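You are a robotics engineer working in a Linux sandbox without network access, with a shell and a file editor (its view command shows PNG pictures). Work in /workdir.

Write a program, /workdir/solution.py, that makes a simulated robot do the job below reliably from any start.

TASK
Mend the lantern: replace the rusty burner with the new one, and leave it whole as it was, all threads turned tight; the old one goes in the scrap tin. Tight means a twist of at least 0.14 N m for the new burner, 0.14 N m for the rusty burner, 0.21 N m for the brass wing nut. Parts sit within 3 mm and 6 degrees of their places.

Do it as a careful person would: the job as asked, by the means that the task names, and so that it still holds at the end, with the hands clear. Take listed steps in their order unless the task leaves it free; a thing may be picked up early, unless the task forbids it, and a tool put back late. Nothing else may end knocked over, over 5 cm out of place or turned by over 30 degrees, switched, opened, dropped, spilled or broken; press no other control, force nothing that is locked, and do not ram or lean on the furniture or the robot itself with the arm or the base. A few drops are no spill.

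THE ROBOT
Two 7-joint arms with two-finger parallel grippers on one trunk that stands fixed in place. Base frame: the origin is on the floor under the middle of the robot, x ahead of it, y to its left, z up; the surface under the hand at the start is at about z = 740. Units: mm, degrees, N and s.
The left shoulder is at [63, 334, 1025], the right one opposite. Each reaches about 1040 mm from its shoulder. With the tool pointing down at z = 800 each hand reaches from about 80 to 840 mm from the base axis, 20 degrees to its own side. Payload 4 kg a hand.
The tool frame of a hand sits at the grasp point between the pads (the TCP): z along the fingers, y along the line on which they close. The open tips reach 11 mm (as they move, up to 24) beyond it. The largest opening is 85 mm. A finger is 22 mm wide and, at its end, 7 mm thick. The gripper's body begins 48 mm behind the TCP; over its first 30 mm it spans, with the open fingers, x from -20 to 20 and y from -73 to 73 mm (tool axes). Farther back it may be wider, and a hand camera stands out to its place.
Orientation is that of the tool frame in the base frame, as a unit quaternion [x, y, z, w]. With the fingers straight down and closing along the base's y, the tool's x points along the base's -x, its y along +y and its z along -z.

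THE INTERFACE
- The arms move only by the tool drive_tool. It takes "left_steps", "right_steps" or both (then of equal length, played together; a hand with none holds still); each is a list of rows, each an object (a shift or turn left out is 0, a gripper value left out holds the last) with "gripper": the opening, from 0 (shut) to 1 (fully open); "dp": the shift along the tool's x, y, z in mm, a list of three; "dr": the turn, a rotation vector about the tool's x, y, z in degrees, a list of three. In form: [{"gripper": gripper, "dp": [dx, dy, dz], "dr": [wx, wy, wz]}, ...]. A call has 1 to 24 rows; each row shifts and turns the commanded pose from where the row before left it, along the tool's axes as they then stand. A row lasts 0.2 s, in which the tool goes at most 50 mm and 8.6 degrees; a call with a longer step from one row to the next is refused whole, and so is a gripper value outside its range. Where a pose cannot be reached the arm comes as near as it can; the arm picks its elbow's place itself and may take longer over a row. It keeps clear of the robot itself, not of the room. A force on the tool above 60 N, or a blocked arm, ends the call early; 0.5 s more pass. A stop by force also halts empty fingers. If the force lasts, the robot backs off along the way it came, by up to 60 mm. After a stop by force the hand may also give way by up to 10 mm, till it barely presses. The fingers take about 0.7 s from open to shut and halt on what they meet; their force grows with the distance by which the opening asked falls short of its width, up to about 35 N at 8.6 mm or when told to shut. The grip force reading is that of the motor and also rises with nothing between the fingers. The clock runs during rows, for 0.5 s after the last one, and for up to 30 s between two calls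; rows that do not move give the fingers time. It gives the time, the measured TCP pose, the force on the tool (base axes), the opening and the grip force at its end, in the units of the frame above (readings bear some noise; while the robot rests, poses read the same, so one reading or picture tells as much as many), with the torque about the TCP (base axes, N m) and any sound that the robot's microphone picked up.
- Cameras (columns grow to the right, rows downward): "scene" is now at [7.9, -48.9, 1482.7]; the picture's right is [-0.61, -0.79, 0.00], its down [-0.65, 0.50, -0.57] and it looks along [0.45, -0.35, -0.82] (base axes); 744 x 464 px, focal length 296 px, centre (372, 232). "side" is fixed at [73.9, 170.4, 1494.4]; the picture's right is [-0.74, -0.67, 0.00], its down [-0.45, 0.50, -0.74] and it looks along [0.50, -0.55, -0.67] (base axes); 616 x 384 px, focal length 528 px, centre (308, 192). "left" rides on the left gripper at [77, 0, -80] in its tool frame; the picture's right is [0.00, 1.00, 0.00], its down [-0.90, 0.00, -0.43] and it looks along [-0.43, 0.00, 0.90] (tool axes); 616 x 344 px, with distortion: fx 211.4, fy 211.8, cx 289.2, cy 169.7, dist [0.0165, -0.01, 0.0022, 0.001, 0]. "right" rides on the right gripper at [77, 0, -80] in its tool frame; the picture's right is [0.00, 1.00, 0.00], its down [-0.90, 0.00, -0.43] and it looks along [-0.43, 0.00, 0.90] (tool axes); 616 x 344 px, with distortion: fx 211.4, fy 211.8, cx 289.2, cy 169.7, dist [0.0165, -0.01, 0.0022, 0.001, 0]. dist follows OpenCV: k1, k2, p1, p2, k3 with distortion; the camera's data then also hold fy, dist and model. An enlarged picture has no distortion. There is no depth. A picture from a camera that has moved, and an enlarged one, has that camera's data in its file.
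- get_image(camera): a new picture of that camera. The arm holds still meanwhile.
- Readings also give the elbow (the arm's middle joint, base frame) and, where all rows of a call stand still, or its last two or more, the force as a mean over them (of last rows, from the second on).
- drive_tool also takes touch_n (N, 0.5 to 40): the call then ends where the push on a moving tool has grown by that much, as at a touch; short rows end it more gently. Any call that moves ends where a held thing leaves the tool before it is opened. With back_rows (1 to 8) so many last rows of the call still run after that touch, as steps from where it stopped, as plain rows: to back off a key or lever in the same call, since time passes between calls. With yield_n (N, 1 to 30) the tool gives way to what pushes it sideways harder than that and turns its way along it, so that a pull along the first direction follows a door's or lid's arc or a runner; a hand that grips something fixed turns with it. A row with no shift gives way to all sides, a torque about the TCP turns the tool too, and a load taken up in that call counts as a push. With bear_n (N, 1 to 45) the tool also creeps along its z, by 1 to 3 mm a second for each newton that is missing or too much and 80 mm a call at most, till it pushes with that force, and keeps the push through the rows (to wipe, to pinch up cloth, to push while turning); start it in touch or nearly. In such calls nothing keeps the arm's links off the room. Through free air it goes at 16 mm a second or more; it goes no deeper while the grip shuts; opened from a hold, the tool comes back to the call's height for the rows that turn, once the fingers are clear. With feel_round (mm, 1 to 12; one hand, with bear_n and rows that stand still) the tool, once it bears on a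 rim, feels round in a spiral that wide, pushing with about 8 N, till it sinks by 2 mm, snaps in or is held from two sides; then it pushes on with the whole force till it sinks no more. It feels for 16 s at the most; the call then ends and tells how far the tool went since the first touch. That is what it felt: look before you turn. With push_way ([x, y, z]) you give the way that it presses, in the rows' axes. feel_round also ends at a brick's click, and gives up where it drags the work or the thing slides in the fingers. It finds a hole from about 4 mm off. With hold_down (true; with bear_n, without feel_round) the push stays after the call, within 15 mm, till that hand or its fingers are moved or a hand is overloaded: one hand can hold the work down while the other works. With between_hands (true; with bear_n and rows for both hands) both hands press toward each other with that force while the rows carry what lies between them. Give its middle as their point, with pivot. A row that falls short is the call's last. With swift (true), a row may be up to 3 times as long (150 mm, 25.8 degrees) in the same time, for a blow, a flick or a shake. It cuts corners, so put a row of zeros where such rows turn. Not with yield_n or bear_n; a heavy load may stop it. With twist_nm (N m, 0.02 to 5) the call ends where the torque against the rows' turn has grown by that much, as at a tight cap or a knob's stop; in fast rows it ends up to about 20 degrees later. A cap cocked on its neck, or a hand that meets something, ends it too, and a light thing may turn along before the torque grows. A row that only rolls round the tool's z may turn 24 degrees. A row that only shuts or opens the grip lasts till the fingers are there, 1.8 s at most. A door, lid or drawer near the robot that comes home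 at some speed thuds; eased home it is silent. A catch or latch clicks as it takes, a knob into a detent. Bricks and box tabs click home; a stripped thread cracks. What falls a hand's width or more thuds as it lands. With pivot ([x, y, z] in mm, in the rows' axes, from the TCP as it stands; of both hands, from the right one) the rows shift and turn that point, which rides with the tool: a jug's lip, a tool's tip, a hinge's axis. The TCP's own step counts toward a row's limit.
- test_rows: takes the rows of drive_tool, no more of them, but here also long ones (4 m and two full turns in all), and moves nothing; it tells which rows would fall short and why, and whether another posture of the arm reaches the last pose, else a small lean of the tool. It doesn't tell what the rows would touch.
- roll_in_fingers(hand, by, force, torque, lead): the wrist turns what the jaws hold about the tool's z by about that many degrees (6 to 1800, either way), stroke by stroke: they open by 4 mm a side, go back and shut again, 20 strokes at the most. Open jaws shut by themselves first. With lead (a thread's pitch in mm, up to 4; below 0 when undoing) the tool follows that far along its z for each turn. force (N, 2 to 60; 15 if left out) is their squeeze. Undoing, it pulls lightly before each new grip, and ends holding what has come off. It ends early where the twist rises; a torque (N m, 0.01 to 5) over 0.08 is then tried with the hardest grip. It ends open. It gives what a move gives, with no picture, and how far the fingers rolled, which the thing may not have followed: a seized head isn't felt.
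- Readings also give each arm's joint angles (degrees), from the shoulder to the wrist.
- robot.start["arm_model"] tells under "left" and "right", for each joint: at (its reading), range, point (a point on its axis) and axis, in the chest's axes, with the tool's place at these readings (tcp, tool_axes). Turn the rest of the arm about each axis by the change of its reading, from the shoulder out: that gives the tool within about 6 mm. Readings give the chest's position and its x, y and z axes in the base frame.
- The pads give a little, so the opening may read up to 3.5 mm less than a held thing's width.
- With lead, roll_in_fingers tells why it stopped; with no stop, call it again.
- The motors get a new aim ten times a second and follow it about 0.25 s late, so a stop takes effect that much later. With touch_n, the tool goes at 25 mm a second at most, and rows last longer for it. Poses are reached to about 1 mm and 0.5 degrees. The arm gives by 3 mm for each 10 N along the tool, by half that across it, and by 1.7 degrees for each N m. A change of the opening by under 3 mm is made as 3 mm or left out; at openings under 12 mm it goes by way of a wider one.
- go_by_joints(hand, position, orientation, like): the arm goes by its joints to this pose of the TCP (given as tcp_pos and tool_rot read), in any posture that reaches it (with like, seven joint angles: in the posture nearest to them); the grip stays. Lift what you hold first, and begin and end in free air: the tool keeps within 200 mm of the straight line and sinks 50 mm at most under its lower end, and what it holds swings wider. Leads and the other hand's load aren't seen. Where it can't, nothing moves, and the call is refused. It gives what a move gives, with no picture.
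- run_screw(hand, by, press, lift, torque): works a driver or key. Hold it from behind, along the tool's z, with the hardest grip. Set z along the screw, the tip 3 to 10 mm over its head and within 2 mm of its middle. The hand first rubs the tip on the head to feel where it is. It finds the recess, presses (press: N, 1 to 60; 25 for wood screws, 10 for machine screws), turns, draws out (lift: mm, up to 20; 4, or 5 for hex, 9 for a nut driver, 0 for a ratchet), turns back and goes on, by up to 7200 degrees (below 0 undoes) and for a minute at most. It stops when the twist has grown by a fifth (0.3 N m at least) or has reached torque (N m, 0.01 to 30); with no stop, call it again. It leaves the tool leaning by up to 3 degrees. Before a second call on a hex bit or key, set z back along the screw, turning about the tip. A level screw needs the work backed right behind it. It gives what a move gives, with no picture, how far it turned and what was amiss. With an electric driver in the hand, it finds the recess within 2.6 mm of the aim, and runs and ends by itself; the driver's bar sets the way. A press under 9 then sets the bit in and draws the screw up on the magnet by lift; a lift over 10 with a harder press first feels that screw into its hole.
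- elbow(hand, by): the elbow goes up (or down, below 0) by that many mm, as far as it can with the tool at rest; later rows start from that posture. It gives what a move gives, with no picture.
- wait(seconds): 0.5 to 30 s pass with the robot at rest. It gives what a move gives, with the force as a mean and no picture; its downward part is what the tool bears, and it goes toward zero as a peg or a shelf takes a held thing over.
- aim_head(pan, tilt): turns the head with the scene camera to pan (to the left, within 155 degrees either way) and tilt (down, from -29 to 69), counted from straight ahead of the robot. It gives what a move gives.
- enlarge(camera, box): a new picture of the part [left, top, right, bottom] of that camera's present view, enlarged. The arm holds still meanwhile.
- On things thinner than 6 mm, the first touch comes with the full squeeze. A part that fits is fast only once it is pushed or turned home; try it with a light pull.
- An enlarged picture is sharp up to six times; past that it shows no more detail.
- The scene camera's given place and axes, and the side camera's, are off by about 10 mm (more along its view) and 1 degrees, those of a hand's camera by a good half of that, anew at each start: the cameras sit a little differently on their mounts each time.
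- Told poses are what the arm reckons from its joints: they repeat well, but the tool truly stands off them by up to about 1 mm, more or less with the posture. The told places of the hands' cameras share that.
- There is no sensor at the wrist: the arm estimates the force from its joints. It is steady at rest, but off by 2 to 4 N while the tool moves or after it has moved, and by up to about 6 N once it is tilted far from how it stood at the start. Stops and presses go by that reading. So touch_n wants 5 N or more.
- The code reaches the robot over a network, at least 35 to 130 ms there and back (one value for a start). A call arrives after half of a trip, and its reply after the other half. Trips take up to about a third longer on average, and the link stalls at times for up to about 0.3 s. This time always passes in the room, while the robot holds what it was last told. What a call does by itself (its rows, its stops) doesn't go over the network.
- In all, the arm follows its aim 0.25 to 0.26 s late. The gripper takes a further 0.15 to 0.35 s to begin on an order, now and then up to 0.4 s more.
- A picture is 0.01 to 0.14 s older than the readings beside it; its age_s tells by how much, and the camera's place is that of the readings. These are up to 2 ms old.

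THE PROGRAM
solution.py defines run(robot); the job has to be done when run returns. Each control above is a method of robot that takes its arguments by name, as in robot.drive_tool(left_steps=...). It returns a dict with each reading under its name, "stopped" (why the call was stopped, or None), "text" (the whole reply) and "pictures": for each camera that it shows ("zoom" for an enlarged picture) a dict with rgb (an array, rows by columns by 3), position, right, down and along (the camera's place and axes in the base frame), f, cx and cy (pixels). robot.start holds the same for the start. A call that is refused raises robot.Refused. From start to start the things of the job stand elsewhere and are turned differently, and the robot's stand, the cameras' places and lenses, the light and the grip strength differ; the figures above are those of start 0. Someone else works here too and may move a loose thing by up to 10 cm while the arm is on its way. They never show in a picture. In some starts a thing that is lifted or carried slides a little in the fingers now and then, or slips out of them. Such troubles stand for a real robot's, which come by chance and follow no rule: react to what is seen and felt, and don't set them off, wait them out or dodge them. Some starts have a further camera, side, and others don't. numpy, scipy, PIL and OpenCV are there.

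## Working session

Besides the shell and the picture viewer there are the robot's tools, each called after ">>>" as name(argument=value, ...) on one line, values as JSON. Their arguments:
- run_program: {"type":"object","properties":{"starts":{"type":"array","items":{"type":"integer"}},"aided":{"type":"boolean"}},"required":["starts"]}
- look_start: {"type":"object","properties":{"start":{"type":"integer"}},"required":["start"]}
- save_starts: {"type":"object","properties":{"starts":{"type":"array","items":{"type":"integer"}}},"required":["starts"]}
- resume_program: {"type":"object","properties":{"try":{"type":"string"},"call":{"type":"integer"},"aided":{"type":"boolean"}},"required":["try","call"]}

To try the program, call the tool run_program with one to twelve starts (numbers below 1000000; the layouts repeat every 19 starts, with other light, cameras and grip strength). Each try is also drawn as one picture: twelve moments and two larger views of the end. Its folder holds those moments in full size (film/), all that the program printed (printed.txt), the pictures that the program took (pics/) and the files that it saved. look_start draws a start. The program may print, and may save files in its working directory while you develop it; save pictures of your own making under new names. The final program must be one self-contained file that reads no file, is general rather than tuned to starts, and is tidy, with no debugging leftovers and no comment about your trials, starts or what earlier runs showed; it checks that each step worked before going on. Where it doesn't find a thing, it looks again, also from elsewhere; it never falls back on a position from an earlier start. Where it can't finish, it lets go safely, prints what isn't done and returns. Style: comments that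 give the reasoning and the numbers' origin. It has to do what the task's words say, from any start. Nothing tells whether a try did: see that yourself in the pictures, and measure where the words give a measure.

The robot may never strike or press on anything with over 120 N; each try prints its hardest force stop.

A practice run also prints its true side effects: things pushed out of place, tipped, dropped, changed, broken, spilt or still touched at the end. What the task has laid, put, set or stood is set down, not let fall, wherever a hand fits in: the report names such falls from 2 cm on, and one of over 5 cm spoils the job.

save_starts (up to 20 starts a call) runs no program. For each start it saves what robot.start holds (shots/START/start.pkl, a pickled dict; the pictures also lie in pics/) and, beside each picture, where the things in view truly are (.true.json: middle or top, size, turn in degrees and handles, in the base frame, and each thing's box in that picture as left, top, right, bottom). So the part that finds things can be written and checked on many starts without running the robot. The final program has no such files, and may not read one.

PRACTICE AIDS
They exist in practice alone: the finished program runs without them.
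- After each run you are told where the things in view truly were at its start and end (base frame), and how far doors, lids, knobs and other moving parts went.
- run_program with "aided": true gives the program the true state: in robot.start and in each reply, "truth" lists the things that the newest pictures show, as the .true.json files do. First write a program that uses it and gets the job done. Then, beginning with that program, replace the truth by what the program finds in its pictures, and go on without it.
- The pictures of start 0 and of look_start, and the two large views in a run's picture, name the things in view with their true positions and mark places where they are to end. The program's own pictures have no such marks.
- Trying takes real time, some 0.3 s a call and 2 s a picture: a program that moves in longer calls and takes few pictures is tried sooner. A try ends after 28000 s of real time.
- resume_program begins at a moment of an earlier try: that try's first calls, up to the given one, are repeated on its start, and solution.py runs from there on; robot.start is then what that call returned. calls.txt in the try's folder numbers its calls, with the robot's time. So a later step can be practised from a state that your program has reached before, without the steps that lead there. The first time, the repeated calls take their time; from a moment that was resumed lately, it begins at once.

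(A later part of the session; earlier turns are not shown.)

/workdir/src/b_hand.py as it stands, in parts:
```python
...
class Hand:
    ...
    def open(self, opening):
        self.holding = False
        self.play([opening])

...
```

```bash
cd /workdir && for r in 5 7 1; do grep "hold_down L" runs/037_start$r/log.txt | sed 's/|burner[^|]*//' | cut -c1-150 | sed -n '3,7p'; done; grep "screw_home" runs/037_start7/log.txt | sed 's/refit.screw_home.//; s/stopped in row \([0-9]*\) (right hand): /stop\1 /' | cut -c1-190
```

```text
57 t94 take_off/keep_hold/hold_down L5 [528.6 -77.6 809.9] b99 F[-0 0 3] Tz0.04 w0.0 J-22,-14 e1248 L3 |tank 541 -140 820 y-15 t0 
58 t97 take_off/keep_hold/hold_down L11 [528.9 -77.1 797.8] b99 F[-1 1 4] Tz0.15 w0.0 J-21,-12 e1237 L4 |tank 541 -140 820 y-15 t0 ['stopped in row 10
59 t99 take_off/keep_hold/hold_down L5 [529.2 -77.1 797.3] b98 F[-6 10 32] Tz-0.03 w0.0 J-21,-10 e1231 L32 |tank 541 -140 820 y-15 t0 
60 t100 take_off/keep_hold/hold_down L3 [529.1 -77.3 797.1] b98 F[-2 5 32] Tz0.04 w0.0 J-21,-10 e1229 L32 |tank 541 -140 820 y-15 t0 
61 t101 take_off/keep_hold/hold_down L3 [529.0 -77.2 797.0] b98 F[-1 3 32] Tz0.05 w0.0 J-21,-9 e1229 L32 |tank 541 -140 820 y-15 t0 
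57 t96 take_off/keep_hold/hold_down L5 [528.3 -77.1 811.3] b100 F[2 -1 2] Tz-0.28 w0.0 J-26,-13 e1242 L2 |tank 540 -140 820 y165 t0 
58 t98 take_off/keep_hold/hold_down L10 [528.5 -77.1 798.0] b100 F[-0 -0 3] Tz0.02 w0.0 J-25,-10 e1231 L3 |tank 540 -140 820 y165 t0 ['stopped in row 
59 t100 take_off/keep_hold/hold_down L5 [529.0 -77.4 797.5] b98 F[-5 9 31] Tz-0.35 w0.0 J-25,-9 e1225 L31 |tank 541 -141 820 y165 t0 
60 t101 take_off/keep_hold/hold_down L3 [528.9 -77.3 797.5] b98 F[-0 2 30] Tz-0.21 w0.0 J-25,-8 e1223 L30 |tank 541 -141 820 y165 t0 
57 t95 take_off/keep_hold/hold_down L5 [527.7 -77.7 812.1] b100 F[2 1 1] Tz-0.36 w0.0 J-14,-16 e1257 L1 |tank 540 -139 820 y165 t0 
58 t98 take_off/keep_hold/hold_down L10 [528.1 -77.7 797.9] b100 F[2 1 3] Tz-0.05 w0.0 J-14,-14 e1246 L3 |tank 540 -139 820 y165 t0 ['stopped in row 1
59 t99 take_off/keep_hold/hold_down L5 [528.5 -78.2 797.4] b99 F[-6 10 33] Tz-0.02 w0.0 J-14,-12 e1239 L33 |tank 540 -140 820 y165 t0 
60 t101 take_off/keep_hold/hold_down L3 [528.3 -78.0 797.3] b98 F[-0 2 30] Tz-0.03 w0.0 J-14,-11 e1237 L30 |tank 540 -140 820 y165 t0 
250 t523 turn R5 [542.0 -142.7 815.4] b-70 F[-1 -4 -2] Tz-0.27 w34.0 J57,-52 e1270 L33 |burner 542 -142 806 y52 t0 |tank 542 -142 820 y165 t0 
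251 t527 stroke_back R8 [542.1 -141.7 815.8] b37 F[-2 0 1] Tz-0.20 w33.6 J-23,-1 e1323 L33 |burner 542 -142 806 y52 t0 |tank 542 -142 820 y165 t0 
252 t530 turn R5 [541.9 -142.6 815.2] b-70 F[-3 -2 -1] Tz-0.06 w33.6 J57,-52 e1271 L33 |burner 542 -142 806 y-55 t0 |tank 542 -142 820 y165 t0 
253 t534 stroke_back R8 [542.0 -141.5 815.3] b38 F[-2 1 0] Tz-0.24 w34.0 J-23,-0 e1323 L33 |burner 542 -142 806 y-55 t0 |tank 542 -142 820 y165 t0 
254 t537 turn R5 [542.0 -142.5 814.5] b-69 F[-2 -3 -2] Tz-0.08 w34.0 J57,-53 e1270 L34 |burner 542 -142 805 y-163 t0 |tank 542 -142 820 y165 t0 
255 t540 stroke_back R8 [542.2 -141.5 814.3] b38 F[-1 -1 -2] Tz-0.13 w33.6 J-23,-0 e1323 L33 |burner 542 -142 805 y-163 t0 |tank 542 -142 820 y165 t0 
256 t542 turn R5 [541.9 -142.6 813.5] b-70 F[-2 -4 -1] Tz-0.01 w33.6 J57,-52 e1270 L33 |burner 542 -142 805 y90 t0 |tank 542 -142 820 y165 t0 
257 t546 stroke_back R8 [542.5 -141.3 813.1] b38 F[-1 -1 -1] Tz-0.15 w33.6 J-23,-0 e1323 L33 |burner 542 -142 805 y90 t0 |tank 542 -142 820 y165 t0 
258 t548 turn R5 [542.1 -142.7 812.4] b-70 F[-0 -6 -1] Tz-0.11 w33.6 J57,-52 e1269 L33 |burner 542 -142 804 y-18 t0 |tank 542 -142 820 y165 t0 
259 t552 stroke_back R8 [542.3 -141.4 813.7] b38 F[-2 -1 -0] Tz-0.18 w34.0 J-23,-0 e1322 L33 |burner 542 -142 804 y-18 t0 |tank 542 -142 820 y165 t0 
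260 t554 turn R5 [541.9 -142.7 813.0] b-70 F[-2 -3 1] Tz0.00 w34.0 J56,-52 e1270 L33 |burner 542 -142 803 y-125 t0 |tank 542 -142 820 y165 t0 
261 t558 stroke_back R8 [542.3 -141.3 813.1] b38 F[-1 0 1] Tz-0.05 w33.6 J-23,-1 e1322 L33 |burner 542 -142 803 y-125 t0 |tank 542 -142 820 y165 t0 
262 t560 turn R11 [542.0 -143.0 812.5] b-69 F[-0 -3 1] Tz-0.09 w33.6 J6,-86 e1333 L33 |burner 542 -142 803 y128 t0 |tank 542 -142 820 y165 t0 
263 t565 stroke_back R8 [542.4 -141.6 812.2] b38 F[-1 -1 2] Tz-0.17 w34.0 J-50,-19 e1276 L33 |burner 542 -142 803 y128 t0 |tank 542 -142 820 y165 t0 
264 t568 turn R11 [542.0 -142.9 811.5] b-70 F[0 -4 2] Tz-0.06 w34.0 J-23,-108 e1322 L33 |burner 542 -142 802 y20 t0 |tank 542 -142 820 y165 t0 
265 t572 stroke_back R8 [541.9 -142.0 811.8] b38 F[-2 -0 1] Tz-0.02 w33.6 J-72,-30 e1201 L33 |burner 542 -142 802 y21 t0 |tank 542 -142 820 y165 t0 
266 t574 turn R11 [542.6 -142.2 811.1] b-11 F[-1 -1 -1] Tz-0.33 w34.0 J-64,-75 e1230 L33 |burner 542 -142 802 y-15 t0 |tank 542 -142 820 y165 t0 ['stop7 the torque grew by the amount asked; 
267 t575 turn R3 [542.3 -142.4 811.1] b-24 F[1 -0 -1] Tz0.31 w34.0 J-61,-87 e1242 L33 |burner 542 -142 802 y-21 t0 |tank 542 -142 820 y165 t0 
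268 t576 open R1 [543.0 -142.9 811.7] b-24 F[0 -0 -2] Tz-0.25 w42.0 J-61,-87 e1242 L33 |burner 542 -142 802 y-21 t0 |tank 542 -142 820 y165 t0 
340 t675 turn R8 [484.0 -127.4 916.2] b-45 F[-1 -4 -2] Tz-0.14 w14.0 J34,-53 e1382 L31 |nut 484 -127 900 y136 t0 |tank 542 -143 820 y165 t0 
341 t682 stroke_back R16 [483.3 -126.7 915.7] b136 F[-1 -2 -0] Tz0.17 w14.0 J-71,70 e1305 L31 |nut 484 -127 900 y135 t0 |tank 542 -143 820 y165 t0 
342 t684 turn R8 [483.4 -126.7 915.2] b-45 F[1 -5 -1] Tz-0.10 w14.0 J67,-33 e1330 L32 |nut 483 -127 900 y-45 t0 |tank 541 -143 820 y165 t0 
343 t690 stroke_back R16 [483.1 -126.5 915.9] b136 F[-1 -4 -1] Tz-0.18 w14.0 J-68,71 e1313 L32 |nut 483 -127 900 y-45 t0 |tank 541 -143 820 y165 t0 
344 t694 turn R8 [483.0 -126.3 915.3] b-44 F[-4 -2 -0] Tz-0.13 w14.0 J70,-32 e1323 L32 |nut 483 -127 900 y135 t0 |tank 541 -143 820 y165 t0 
345 t699 stroke_back R16 [483.5 -127.0 915.7] b136 F[0 -2 3] Tz-0.08 w14.0 J-65,73 e1322 L32 |nut 483 -127 900 y135 t0 |tank 541 -143 820 y165 t0 
346 t702 turn R8 [482.4 -126.0 915.1] b-44 F[-3 -3 1] Tz-0.06 w14.0 J73,-30 e1315 L32 |nut 483 -127 899 y-45 t0 |tank 541 -143 820 y165 t0 
347 t708 stroke_back R16 [483.3 -126.8 914.7] b136 F[-0 -4 -0] Tz-0.02 w14.0 J-63,74 e1327 L32 |nut 483 -127 899 y-45 t0 |tank 541 -143 820 y165 t0 
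348 t710 turn R8 [482.6 -126.0 914.2] b-45 F[-4 -2 -0] Tz-0.12 w14.0 J75,-28 e1305 L32 |nut 483 -127 899 y135 t0 |tank 541 -143 820 y165 t0 
349 t716 stroke_back R16 [483.4 -126.7 914.5] b136 F[-1 -2 -1] Tz-0.01 w14.0 J-60,76 e1335 L32 |nut 483 -127 899 y135 t0 |tank 541 -143 820 y165 t0 
350 t719 turn R8 [482.8 -126.2 914.0] b-44 F[-2 -2 -1] Tz-0.24 w14.0 J78,-26 e1295 L32 |nut 483 -127 898 y-45 t0 |tank 541 -143 820 y165 t0 
351 t724 stroke_back R16 [483.4 -127.1 913.9] b136 F[-2 -2 -1] Tz-0.03 w14.0 J-57,78 e1341 L32 |nut 483 -127 898 y-45 t0 |tank 541 -143 820 y165 t0 
352 t727 turn R8 [482.4 -126.2 913.7] b-44 F[-3 -1 -1] Tz-0.13 w14.0 J80,-25 e1287 L32 |nut 483 -127 898 y135 t0 |tank 541 -143 820 y165 t0 
353 t733 stroke_back R16 [482.9 -126.7 914.1] b136 F[-0 -2 0] Tz-0.13 w14.0 J-54,80 e1347 L32 |nut 483 -127 898 y135 t0 |tank 541 -143 820 y165 t0 
354 t736 turn R8 [482.8 -126.4 913.6] b-45 F[-4 -4 -2] Tz-0.04 w14.0 J83,-24 e1276 L32 |nut 483 -127 898 y-45 t0 |tank 541 -143 820 y165 t0 
355 t742 stroke_back R16 [483.5 -127.0 913.3] b136 F[-0 -0 -1] Tz-0.24 w14.0 J-52,82 e1352 L32 |nut 483 -127 898 y-45 t0 |tank 541 -143 820 y165 t0 
356 t745 turn R8 [482.6 -125.8 913.1] b-44 F[-3 -3 -1] Tz-0.20 w14.0 J85,-22 e1266 L32 |nut 483 -127 897 y135 t0 |tank 541 -143 820 y165 t0 
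357 t752 stroke_back R16 [482.6 -126.2 913.2] b136 F[-2 -3 -0] Tz-0.13 w14.0 J-49,83 e1357 L32 |nut 483 -127 897 y135 t0 |tank 541 -143 820 y165 t0 
358 t754 turn R8 [483.0 -126.2 912.7] b-45 F[-2 -6 -1] Tz-0.20 w14.0 J87,-21 e1255 L32 |nut 483 -127 897 y-45 t0 |tank 541 -143 820 y164 t0 
359 t760 stroke_back R16 [482.7 -126.3 912.9] b136 F[-2 -3 -1] Tz-0.17 w14.0 J-46,85 e1361 L32 |nut 483 -127 897 y-45 t0 |tank 541 -143 820 y164 t0 
360 t764 turn R8 [482.8 -126.1 912.3] b-45 F[-5 -5 -1] Tz-0.11 w14.0 J89,-20 e1245 L32 |nut 483 -127 896 y135 t0 |tank 541 -143 820 y164 t0 
361 t770 stroke_back R16 [482.8 -126.5 912.2] b136 F[-1 -2 -1] Tz-0.10 w14.0 J-44,86 e1365 L32 |nut 483 -127 896 y134 t0 |tank 541 -143 820 y164 t0 
362 t774 turn R18 [482.5 -126.2 911.9] b-44 F[-3 -1 -1] Tz-0.06 w14.0 J4,-68 e1391 L32 |nut 483 -127 896 y-45 t0 |tank 541 -143 820 y164 t0 
363 t780 stroke_back R16 [483.2 -127.0 911.4] b136 F[-2 -1 -0] Tz-0.09 w14.0 J-77,65 e1278 L32 |nut 483 -127 896 y-45 t0 |tank 541 -143 820 y164 t0 
364 t782 turn R18 [482.8 -126.7 911.3] b86 F[-0 -1 -1] Tz-0.15 w12.8 J-66,22 e1316 L32 |nut 483 -127 896 y-72 t0 |tank 541 -143 820 y164 t0 ['stop6 the torque grew by the amount asked; the c
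365 t783 turn R3 [482.8 -126.8 911.3] b73 F[-2 0 -1] Tz0.31 w13.2 J-63,12 e1326 L32 |nut 483 -127 896 y-83 t0 |tank 541 -143 820 y164 t0 
366 t784 open R1 [483.3 -127.2 911.6] b72 F[0 -1 -0] Tz-0.15 w23.2 J-62,11 e1326 L32 |nut 483 -127 896 y-83 t0 |tank 541 -143 820 y164 t0 
385 t816 turn R8 [598.5 -159.7 917.7] b-46 F[1 -4 -3] Tz0.01 w14.0 J60,-34 e1290 L32 |nut 598 -159 900 y135 t0 |tank 540 -143 820 y164 t0 
386 t821 stroke_back R16 [597.3 -158.1 917.5] b134 F[-0 -2 -0] Tz-0.14 w14.0 J-73,81 e1241 L31 |nut 598 -159 900 y135 t0 |tank 541 -143 820 y164 t0 
387 t824 turn R8 [598.7 -160.1 917.0] b-46 F[2 -4 -1] Tz0.01 w14.0 J62,-33 e1285 L31 |nut 598 -159 900 y-45 t0 |tank 540 -143 820 y164 t0 
388 t830 stroke_back R16 [598.0 -158.9 917.0] b134 F[-0 -2 -2] Tz-0.12 w14.0 J-72,82 e1246 L31 |nut 599 -159 900 y-45 t0 |tank 541 -143 820 y164 t0 
389 t833 turn R8 [598.6 -159.4 916.3] b-46 F[3 -2 -1] Tz-0.05 w14.0 J64,-32 e1278 L32 |nut 598 -159 900 y135 t0 |tank 541 -143 820 y164 t0 
390 t838 stroke_back R16 [597.3 -158.2 917.0] b134 F[-2 1 0] Tz-0.03 w14.0 J-70,83 e1253 L31 |nut 598 -160 900 y135 t0 |tank 541 -143 820 y164 t0 
391 t841 turn R8 [599.0 -160.6 916.7] b-46 F[2 -5 -2] Tz-0.02 w14.0 J66,-31 e1273 L31 |nut 598 -160 899 y-45 t0 |tank 540 -144 820 y164 t0 
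392 t847 stroke_back R16 [597.6 -158.7 916.2] b135 F[0 -3 -1] Tz-0.06 w14.0 J-67,84 e1258 L31 |nut 599 -160 899 y-45 t0 |tank 541 -144 820 y164 t0 
393 t850 turn R8 [598.9 -159.8 915.8] b-46 F[1 -4 -1] Tz-0.18 w14.0 J69,-30 e1267 L31 |nut 598 -160 899 y135 t0 |tank 541 -144 820 y164 t0 
394 t855 stroke_back R16 [597.3 -158.6 915.5] b134 F[0 -0 -1] Tz-0.03 w14.0 J-65,85 e1263 L31 |nut 598 -160 899 y135 t0 |tank 541 -144 820 y164 t0 
395 t858 turn R8 [599.3 -160.3 915.7] b-46 F[1 -5 -1] Tz0.07 w14.0 J70,-29 e1261 L31 |nut 598 -160 899 y-45 t0 |tank 541 -144 820 y164 t0 
396 t864 stroke_back R16 [597.0 -158.5 915.5] b134 F[-1 -2 -1] Tz0.07 w14.0 J-63,86 e1269 L30 |nut 599 -160 898 y-45 t0 |tank 541 -144 820 y164 t0 
397 t867 turn R8 [599.1 -161.3 915.8] b-46 F[2 -6 -1] Tz-0.12 w14.0 J72,-28 e1256 L31 |nut 598 -160 899 y135 t0 |tank 540 -144 820 y164 t0 
398 t873 stroke_back R16 [597.3 -158.2 915.2] b135 F[-0 -3 -0] Tz-0.11 w14.0 J-62,87 e1273 L32 |nut 599 -161 898 y135 t0 |tank 541 -145 820 y165 t0 
399 t876 turn R8 [600.3 -161.8 915.6] b-46 F[2 -7 -2] Tz-0.02 w14.0 J74,-28 e1249 L32 |nut 598 -160 899 y-45 t1 |tank 541 -144 820 y164 t1 
400 t882 stroke_back R16 [597.4 -158.8 915.1] b134 F[-1 -2 0] Tz-0.13 w14.0 J-59,87 e1279 L32 |nut 600 -161 898 y-45 t0 |tank 542 -145 820 y165 t0 
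401 t885 turn R8 [599.5 -162.8 915.3] b-46 F[2 -6 -2] Tz0.08 w14.0 J76,-26 e1244 L32 |nut 598 -161 898 y136 t1 |tank 540 -145 820 y163 t1 
402 t892 stroke_back R16 [597.1 -159.2 914.6] b134 F[-2 -3 -1] Tz-0.18 w14.0 J-58,88 e1283 L31 |nut 600 -162 897 y137 t0 |tank 542 -146 820 y164 t0 
403 t895 turn R8 [600.7 -162.0 916.0] b-46 F[2 -5 -2] Tz-0.03 w14.0 J78,-26 e1238 L31 |nut 598 -160 899 y-42 t1 |tank 541 -145 821 y164 t1 
404 t901 stroke_back R16 [597.4 -158.7 913.8] b134 F[-1 -1 -0] Tz-0.07 w14.0 J-56,89 e1287 L31 |nut 600 -162 897 y-42 t0 |tank 542 -146 820 y165 t0 
405 t904 turn R8 [599.9 -162.6 915.7] b-46 F[1 -6 -0] Tz-0.13 w14.0 J80,-25 e1232 L32 |nut 597 -160 899 y140 t2 |tank 540 -145 821 y163 t2 
406 t910 stroke_back R16 [597.2 -159.1 913.0] b134 F[-2 -4 -1] Tz0.05 w14.0 J-53,90 e1291 L31 |nut 600 -163 896 y141 t0 |tank 543 -147 820 y165 t0 
407 t914 turn R19 [599.9 -164.4 914.4] b-46 F[4 -8 1] Tz-0.07 w13.2 J-11,-68 e1342 L31 |nut 598 -162 898 y-27 t1 |tank 540 -146 821 y163 t1 
408 t922 stroke_back R16 [597.0 -159.7 913.0] b134 F[-1 -3 -1] Tz-0.03 w13.2 J-71,82 e1246 L31 |nut 601 -164 896 y-26 t0 |tank 543 -148 820 y165 t0 
409 t925 turn R19 [598.3 -161.9 913.0] b67 F[2 -4 -2] Tz-0.07 w13.2 J-58,20 e1282 L31 |nut 597 -167 896 y-92 t0 |tank 540 -149 820 y162 t0 ['stop8 the torque grew by the amount asked; the co
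410 t926 turn R3 [598.7 -163.1 913.0] b54 F[-1 -5 -2] Tz0.47 w13.6 J-55,9 e1289 L31 |nut 596 -168 896 y-101 t0 |tank 539 -149 820 y162 t0 
411 t928 open R1 [598.5 -161.4 912.8] b53 F[1 -0 -1] Tz-0.12 w23.6 J-55,8 e1289 L31 |nut 596 -168 896 y-101 t0 |tank 539 -149 820 y162 t0 
```

```bash
cd /workdir && cat > dev/ratings.py <<'EOF'
import sys,glob,re,collections,numpy as np
R=collections.defaultdict(list)
for pat in sys.argv[1:]:
  for f in sorted(glob.glob('/workdir/runs/%s*/log.txt'%pat)):
    for l in open(f):
        m=re.match(r'\s+# fit (\S+) (.*?) r(\d\.\d+)',l)
        if m: R[(m[1],m[2].split()[-1])].append(float(m[3]))
for k in sorted(R): a=np.sort(R[k]); print('%-32s %-8s n%3d low %s med %.2f'%(*k,len(a),' '.join('%.2f'%x for x in a[:5]),np.median(a)))
EOF
python dev/ratings.py 037
```

```text
calibrate_on/calibrate           None     n 16 low 0.26 0.29 0.29 0.32 0.37 med 0.45
confirm/on_bench                 cup      n  7 low 0.44 0.44 0.46 0.50 0.50 med 0.50
confirm/on_bench                 globe    n  9 low 0.35 0.35 0.35 0.35 0.36 med 0.36
confirm/on_bench                 hood     n  8 low 0.12 0.61 0.65 0.65 0.67 med 0.66
confirm/on_bench                 lantern  n 12 low 0.54 0.55 0.55 0.56 0.56 med 0.58
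confirm/on_bench                 new      n 11 low 0.51 0.52 0.52 0.52 0.52 med 0.53
confirm/on_bench                 nut      n 19 low 0.59 0.60 0.62 0.62 0.62 med 0.63
confirm/on_bench                 rusty    n  3 low 0.45 0.48 0.52 med 0.48
hold_down/on_bench               lantern  n  5 low 0.55 0.55 0.57 0.59 0.61 med 0.57
measure_fitted/on_bench          lantern  n 50 low 0.20 0.50 0.51 0.51 0.51 med 0.57
measure_fitted/on_lantern        cup      n  7 low 0.36 0.39 0.42 0.46 0.47 med 0.46
measure_fitted/on_lantern        globe    n 13 low 0.32 0.33 0.35 0.39 0.40 med 0.41
measure_fitted/on_lantern        hood     n  7 low 0.51 0.54 0.54 0.56 0.57 med 0.56
measure_fitted/on_lantern        new      n  3 low 0.54 0.56 0.56 med 0.56
measure_fitted/on_lantern        nut      n 15 low 0.35 0.36 0.38 0.41 0.56 med 0.58
measure_fitted/on_lantern        rusty    n  4 low 0.46 0.49 0.49 0.51 med 0.49
put_on/in_hand                   cup      n  6 low 0.46 0.46 0.47 0.47 0.48 med 0.47
put_on/in_hand                   globe    n 11 low 0.23 0.27 0.29 0.42 0.42 med 0.42
put_on/in_hand                   hood     n  6 low 0.56 0.56 0.57 0.58 0.59 med 0.57
put_on/in_hand                   new      n  6 low 0.53 0.53 0.54 0.54 0.55 med 0.54
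put_on/in_hand                   nut      n 15 low 0.25 0.26 0.28 0.52 0.53 med 0.59
put_on/seat                      lantern  n 26 low 0.38 0.41 0.41 0.41 0.42 med 0.54
scrap/on_bench                   tin      n  4 low 0.40 0.40 0.40 0.43 med 0.40
search/on_bench                  hood     n  1 low 0.65 med 0.65
search/on_bench                  nut      n  1 low 0.63 med 0.63
set_down/in_hand                 cup      n  8 low 0.42 0.42 0.47 0.47 0.47 med 0.47
set_down/in_hand                 globe    n  9 low 0.23 0.35 0.37 0.38 0.38 med 0.38
set_down/in_hand                 hood     n  8 low 0.55 0.55 0.62 0.62 0.62 med 0.62
set_down/in_hand                 new      n  8 low 0.52 0.53 0.55 0.55 0.55 med 0.55
set_down/in_hand                 nut      n 20 low 0.23 0.24 0.28 0.32 0.45 med 0.57
set_down/in_hand                 rusty    n  9 low 0.13 0.15 0.19 0.44 0.44 med 0.44
shed_cup/cup_rises               None     n 12 low 0.30 0.33 0.35 0.35 0.35 med 0.38
survey/candidates                lantern  n 16 low 0.43 0.44 0.45 0.48 0.51 med 0.52
survey/candidates                tin      n 14 low 0.39 0.42 0.44 0.44 0.46 med 0.47
```

```bash
cd /workdir; wc -l src/*.py dev/*.py; cat src/a_geometry.py src/b_hand.py
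```

```text
   113 src/a_geometry.py
   170 src/b_hand.py
    82 src/c_1shapes.py
   172 src/c_2fit.py
   132 src/c_3scene.py
   226 src/c_4eye.py
   631 src/d_job.py
   156 dev/base.py
    57 dev/data.py
   114 dev/eye_aid.py
    20 dev/grid.py
   110 dev/log.py
    27 dev/mk.py
    12 dev/mont.py
     8 dev/ratings.py
    19 dev/tools.py
  2049 total
import contextlib
import copy
import functools
import math
from dataclasses import dataclass

import cv2
import numpy as np
from scipy import ndimage
from scipy.spatial.transform import Rotation

BENCH = 740.0                 # height of the bench top, from the robot's description
UP = np.array([0.0, 0.0, 1.0])


class Trouble(Exception):
    """A step did not work; the message says which."""


class Dropped(Trouble):
    """The held part is no longer in the fingers."""


# ---------------------------------------------------------------- poses (4 x 4 matrices; mm, degrees)

def frame(origin=(0, 0, 0), turn=(0, 0, 0)):
    """A pose from a position and a rotation vector."""
    pose = np.eye(4)
    pose[:3, :3] = Rotation.from_rotvec(turn, degrees=True).as_matrix()
    pose[:3, 3] = origin
    return pose


def upright(xy, heading=0.0, z=BENCH):
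    return frame((xy[0], xy[1], z), (0, 0, heading))


def pointing_down(point, bearing, lean=0.0):
    """A tool pose. The camera stands toward `bearing`; `lean` swings the tips toward the camera's side."""
    return frame(point, (0, 0, bearing)) @ frame(turn=(180, 0, 0)) @ frame(turn=(0, lean, 0))


def shifted(pose, dx=0.0, dy=0.0, dz=0.0):
    return frame((dx, dy, dz)) @ pose


def spun(pose, angle):
    """The pose turned about the vertical through its own origin."""
    turned = frame(turn=(0, 0, angle)) @ pose
    turned[:3, 3] = pose[:3, 3]
    return turned


def apply(pose, points):
    return np.asarray(points, float) @ pose[:3, :3].T + pose[:3, 3]


def between(a, b):
    """Pose b in the axes of pose a."""
    return np.linalg.solve(a, b)


def turn_of(pose):
    return Rotation.from_matrix(pose[:3, :3]).as_rotvec(degrees=True)


def azimuth(vector):
    return math.degrees(math.atan2(vector[1], vector[0]))


def heading_of(pose):
    return azimuth(pose[:3, 0])


def tilt_of(pose):
    return math.degrees(math.acos(np.clip(pose[2, 2], -1, 1)))


def toward(angle):
    return np.array([math.cos(math.radians(angle)), math.sin(math.radians(angle))])


def wrap(angle, period=360.0):
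    return (angle + period / 2) % period - period / 2


def facing(pose, heading):
    """The pose, or the same turned by half a turn, whichever is nearer to this heading."""
    return spun(pose, 180 * round((heading - heading_of(pose)) / 180))


def length(vector):
    return float(np.linalg.norm(vector))


def apart(a, b):
    """Level distance between the origins of two poses."""
    return length(a[:2, 3] - b[:2, 3])


def blend(a, b, share, spin=0.0):
    """The pose `share` of the way from a to b; `spin` says which way round the vertical it goes."""
    rest = turn_of(between(a, spun(b, -spin)))
    pose = spun(a @ frame(turn=share * rest), share * spin)
    pose[:3, 3] = a[:3, 3] + share * (b[:3, 3] - a[:3, 3])
    return pose


def line(a, b, step=40.0, spin=0.0, turn=8.2):
    """Poses from a (left out) to b, close enough for one row each (the limits: 50 mm, 8.6 degrees)."""
    angle = abs(spin) + length(turn_of(between(a, spun(b, -spin))))
    count = max(1, math.ceil(max(length(b[:3, 3] - a[:3, 3]) / step, angle / turn) - 1e-6))
    return [blend(a, b, (i + 1) / count, spin) for i in range(count)]


# ---------------------------------------------------------------- the arms

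class Link:
    """The robot, with its newest readings kept."""

    def __init__(self, robot):
        self.robot = robot
        self.last = robot.start

    def call(self, name, **arguments):
        reply = getattr(self.robot, name)(**arguments)
        if "right_tcp_pos" in reply:
            self.last = reply
        return reply


def tip_depth(opening):
    """How far the finger tips reach beyond the TCP: they swing forward as they close."""
    return float(np.interp(opening, [21, 42, 59, 85], [23.7, 22, 19, 11]))


def hand_points(opening):
    """Points on the outside of the gripper, in the tool's axes, for keeping it clear of things."""
    half, tip = opening / 2, tip_depth(opening)
    finger = [(11, half, tip), (11, half + 7, tip), (11, half + 13, tip - 7), (11, half + 13, tip - 22),
              (13, half + 22, tip - 36), (14, half + 31, tip - 50), (14, 0.6 * half + 45, tip - 72),
              (14, 0.3 * half + 57, -76)]
    points = [(x * sx, y * sy, z) for x, y, z in finger for sx in (-1, 0, 1) for sy in (-1, 1)]
    points += [(x, y, -48) for x in (-20, 0, 20) for y in (-20, 0, 20)]                  # palm
    points += [(x, y, -85) for x in (-54, -42, -30, 48, 64, 82, 99) for y in (-16, 0, 16)]  # box and camera
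    points += [(*(45 * toward(a)), -110) for a in range(0, 360, 20)]                     # wrist
    return np.array(points, float)


class Hand:
    """One arm. Rows count from the pose last commanded, so that pose is kept here as `aim`."""

    WRIST = 309.5             # from the TCP back to the wrist's middle, by the arm model
    REACH = (270.0, 712.0)    # shoulder to wrist: the links are 420 and 314 long, with the elbow not quite straight

    def __init__(self, link, side):
        self.link, self.side = link, side
        self.sense = 1 if side == "right" else -1    # the way the last joint counts, seen from above
        start = link.robot.start
        self.shoulder = np.add(start["chest position"], start["arm_model"][side]["point"][1]) \
            if "arm_model" in start else np.array([60.0, -330.0 * self.sense, 1025.0])
        self.aim = self.pose
        self.holding = False

    def read(self, name):
        return self.link.last[f"{self.side}_{name}"]

    @property
    def pose(self):
        return frame(self.read("tcp_pos"), Rotation.from_quat(self.read("tool_rot")).as_rotvec(degrees=True))

    @property
    def width(self):
        return self.read("width")

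    def outward(self, pose):
        """The direction from the shoulder to the wrist."""
        return azimuth(pose[:3, 3] - self.WRIST * pose[:3, 2] - self.shoulder)

    def wrist_angle(self, pose):
        """The last joint's angle with the elbow up: 0 when the camera stands away from the shoulder."""
        return wrap(heading_of(pose) - self.outward(pose))

    def reaches(self, pose):
        """The last joint ends at 175 degrees, and the elbow's drift takes up to 25 of them."""
        stretch = length(pose[:3, 3] - self.WRIST * pose[:3, 2] - self.shoulder)
        return self.REACH[0] < stretch < self.REACH[1] and abs(self.wrist_angle(pose)) <= 150

    def spin_to(self, goal):
        """The turn about the vertical to the goal's bearing that keeps the last joint off its end stop."""
        joint = self.sense * self.read("joint angles")[6]
        now = joint + wrap(self.wrist_angle(self.aim) - joint)
        return self.wrist_angle(goal) - now + wrap(self.outward(goal) - self.outward(self.aim))

    def play(self, steps, opening=None, **options):
        """Runs steps of a row each: a pose, an opening in mm, or None to stand still. Returns why it stopped."""
        for first in range(0, len(steps), 24):
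            rows, aims = [], [self.aim]
            for step in steps[first:first + 24]:
                if step is None:
                    rows.append({})
                elif np.isscalar(step):
                    rows.append({"gripper": step / 85})
                else:                                # rounded as the robot rounds them, so that `aim` stays true
                    change = between(aims[-1], step)
                    shift, turn = change[:3, 3].round(1), turn_of(change).round(2)
                    rows.append({"dp": shift.tolist(), "dr": turn.tolist()})
                    aims.append(aims[-1] @ frame(shift, turn))
            if opening is not None and first == 0:
                rows[0]["gripper"] = opening / 85
            stopped = self.link.call("drive_tool", **{f"{self.side}_steps": rows}, **options)["stopped"]
            self.aim = self.reached(aims) if stopped else aims[-1]
            if "bear_n" in options:
                self.aim = self.pose
            if self.holding and self.width < 1.5:
                self.holding = False
                raise Dropped("the part slipped out of the fingers")
            if stopped:
                return stopped
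        return None

    def reached(self, aims):
        """After a stop the commanded pose lies on the planned path, where the tool got to."""
        pose = self.pose

        def miss(aim):
            change = between(aim, pose)
            return math.hypot(length(change[:3, 3]), 2 * length(turn_of(change)))

        path = [blend(a, b, share) for a, b in zip(aims, aims[1:]) for share in np.linspace(0, 1, 13)]
        best = min(path, key=miss, default=aims[0])
        return best if miss(best) < 3.5 else pose

    def move(self, goal, step=40.0, spin=0.0, **options):
        return self.play(line(self.aim, goal, step, spin), **options)

    def rise(self, height, step=20.0, **options):
        return self.move(shifted(self.aim, dz=height), step, **options)

    def arrive(self, goal):
        """Ends a move through free air: makes up for any drift between `aim` and the tool."""
        for _ in range(3):
            change = between(goal, self.pose)
            if length(change[:3, 3]) < 2 and length(turn_of(change)) < 0.8:
                return
            self.aim = self.pose
            self.move(goal, 15)
        if length(between(goal, self.pose)[:3, 3]) > 6:
            raise Trouble(f"the {self.side} hand does not get to its place")

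    def trim(self):
        """Before a close fit: where the tool stands off its aim by more than the readings scatter, the aim is at fault."""
        if apart(self.pose, self.aim) > 0.7:
            self.aim = shifted(self.aim, *(self.pose - self.aim)[:2, 3])

    @staticmethod
    def rolls(start, angle, rise=0.0, turn=23.0):
        """Steps of a roll, anticlockwise from above; a row that only rolls may turn 24 degrees."""
        count = max(1, math.ceil(abs(angle) / turn))
        return [start @ frame((0, 0, -rise * i / count), (0, 0, -angle * i / count)) for i in range(1, count + 1)]

    def roll(self, angle, rise=0.0, turn=23.0, **options):
        return self.play(self.rolls(self.aim, angle, rise, turn), **options)

    def open(self, opening):
        self.holding = False
        self.play([opening])

    def shut(self):
        self.play([0.0])
        return self.width

    def unfold(self, goal):
        """Goes to a pose in the plain posture, elbow up. From some others the first joint runs into its stop."""
        like = [self.sense * self.outward(goal), 20, 0, 80, 0, 80, self.sense * self.wrist_angle(goal)]
        self.link.call("go_by_joints", hand=self.side, position=goal[:3, 3].tolist(), like=like,
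                       orientation=Rotation.from_matrix(goal[:3, :3]).as_quat().tolist())
        self.aim = goal
        self.arrive(goal)

    def lift_elbow(self):
        """Rolling makes the elbow wander sideways and down, toward the other arm or the bench."""
        self.link.call("elbow", hand=self.side, by=200)
```

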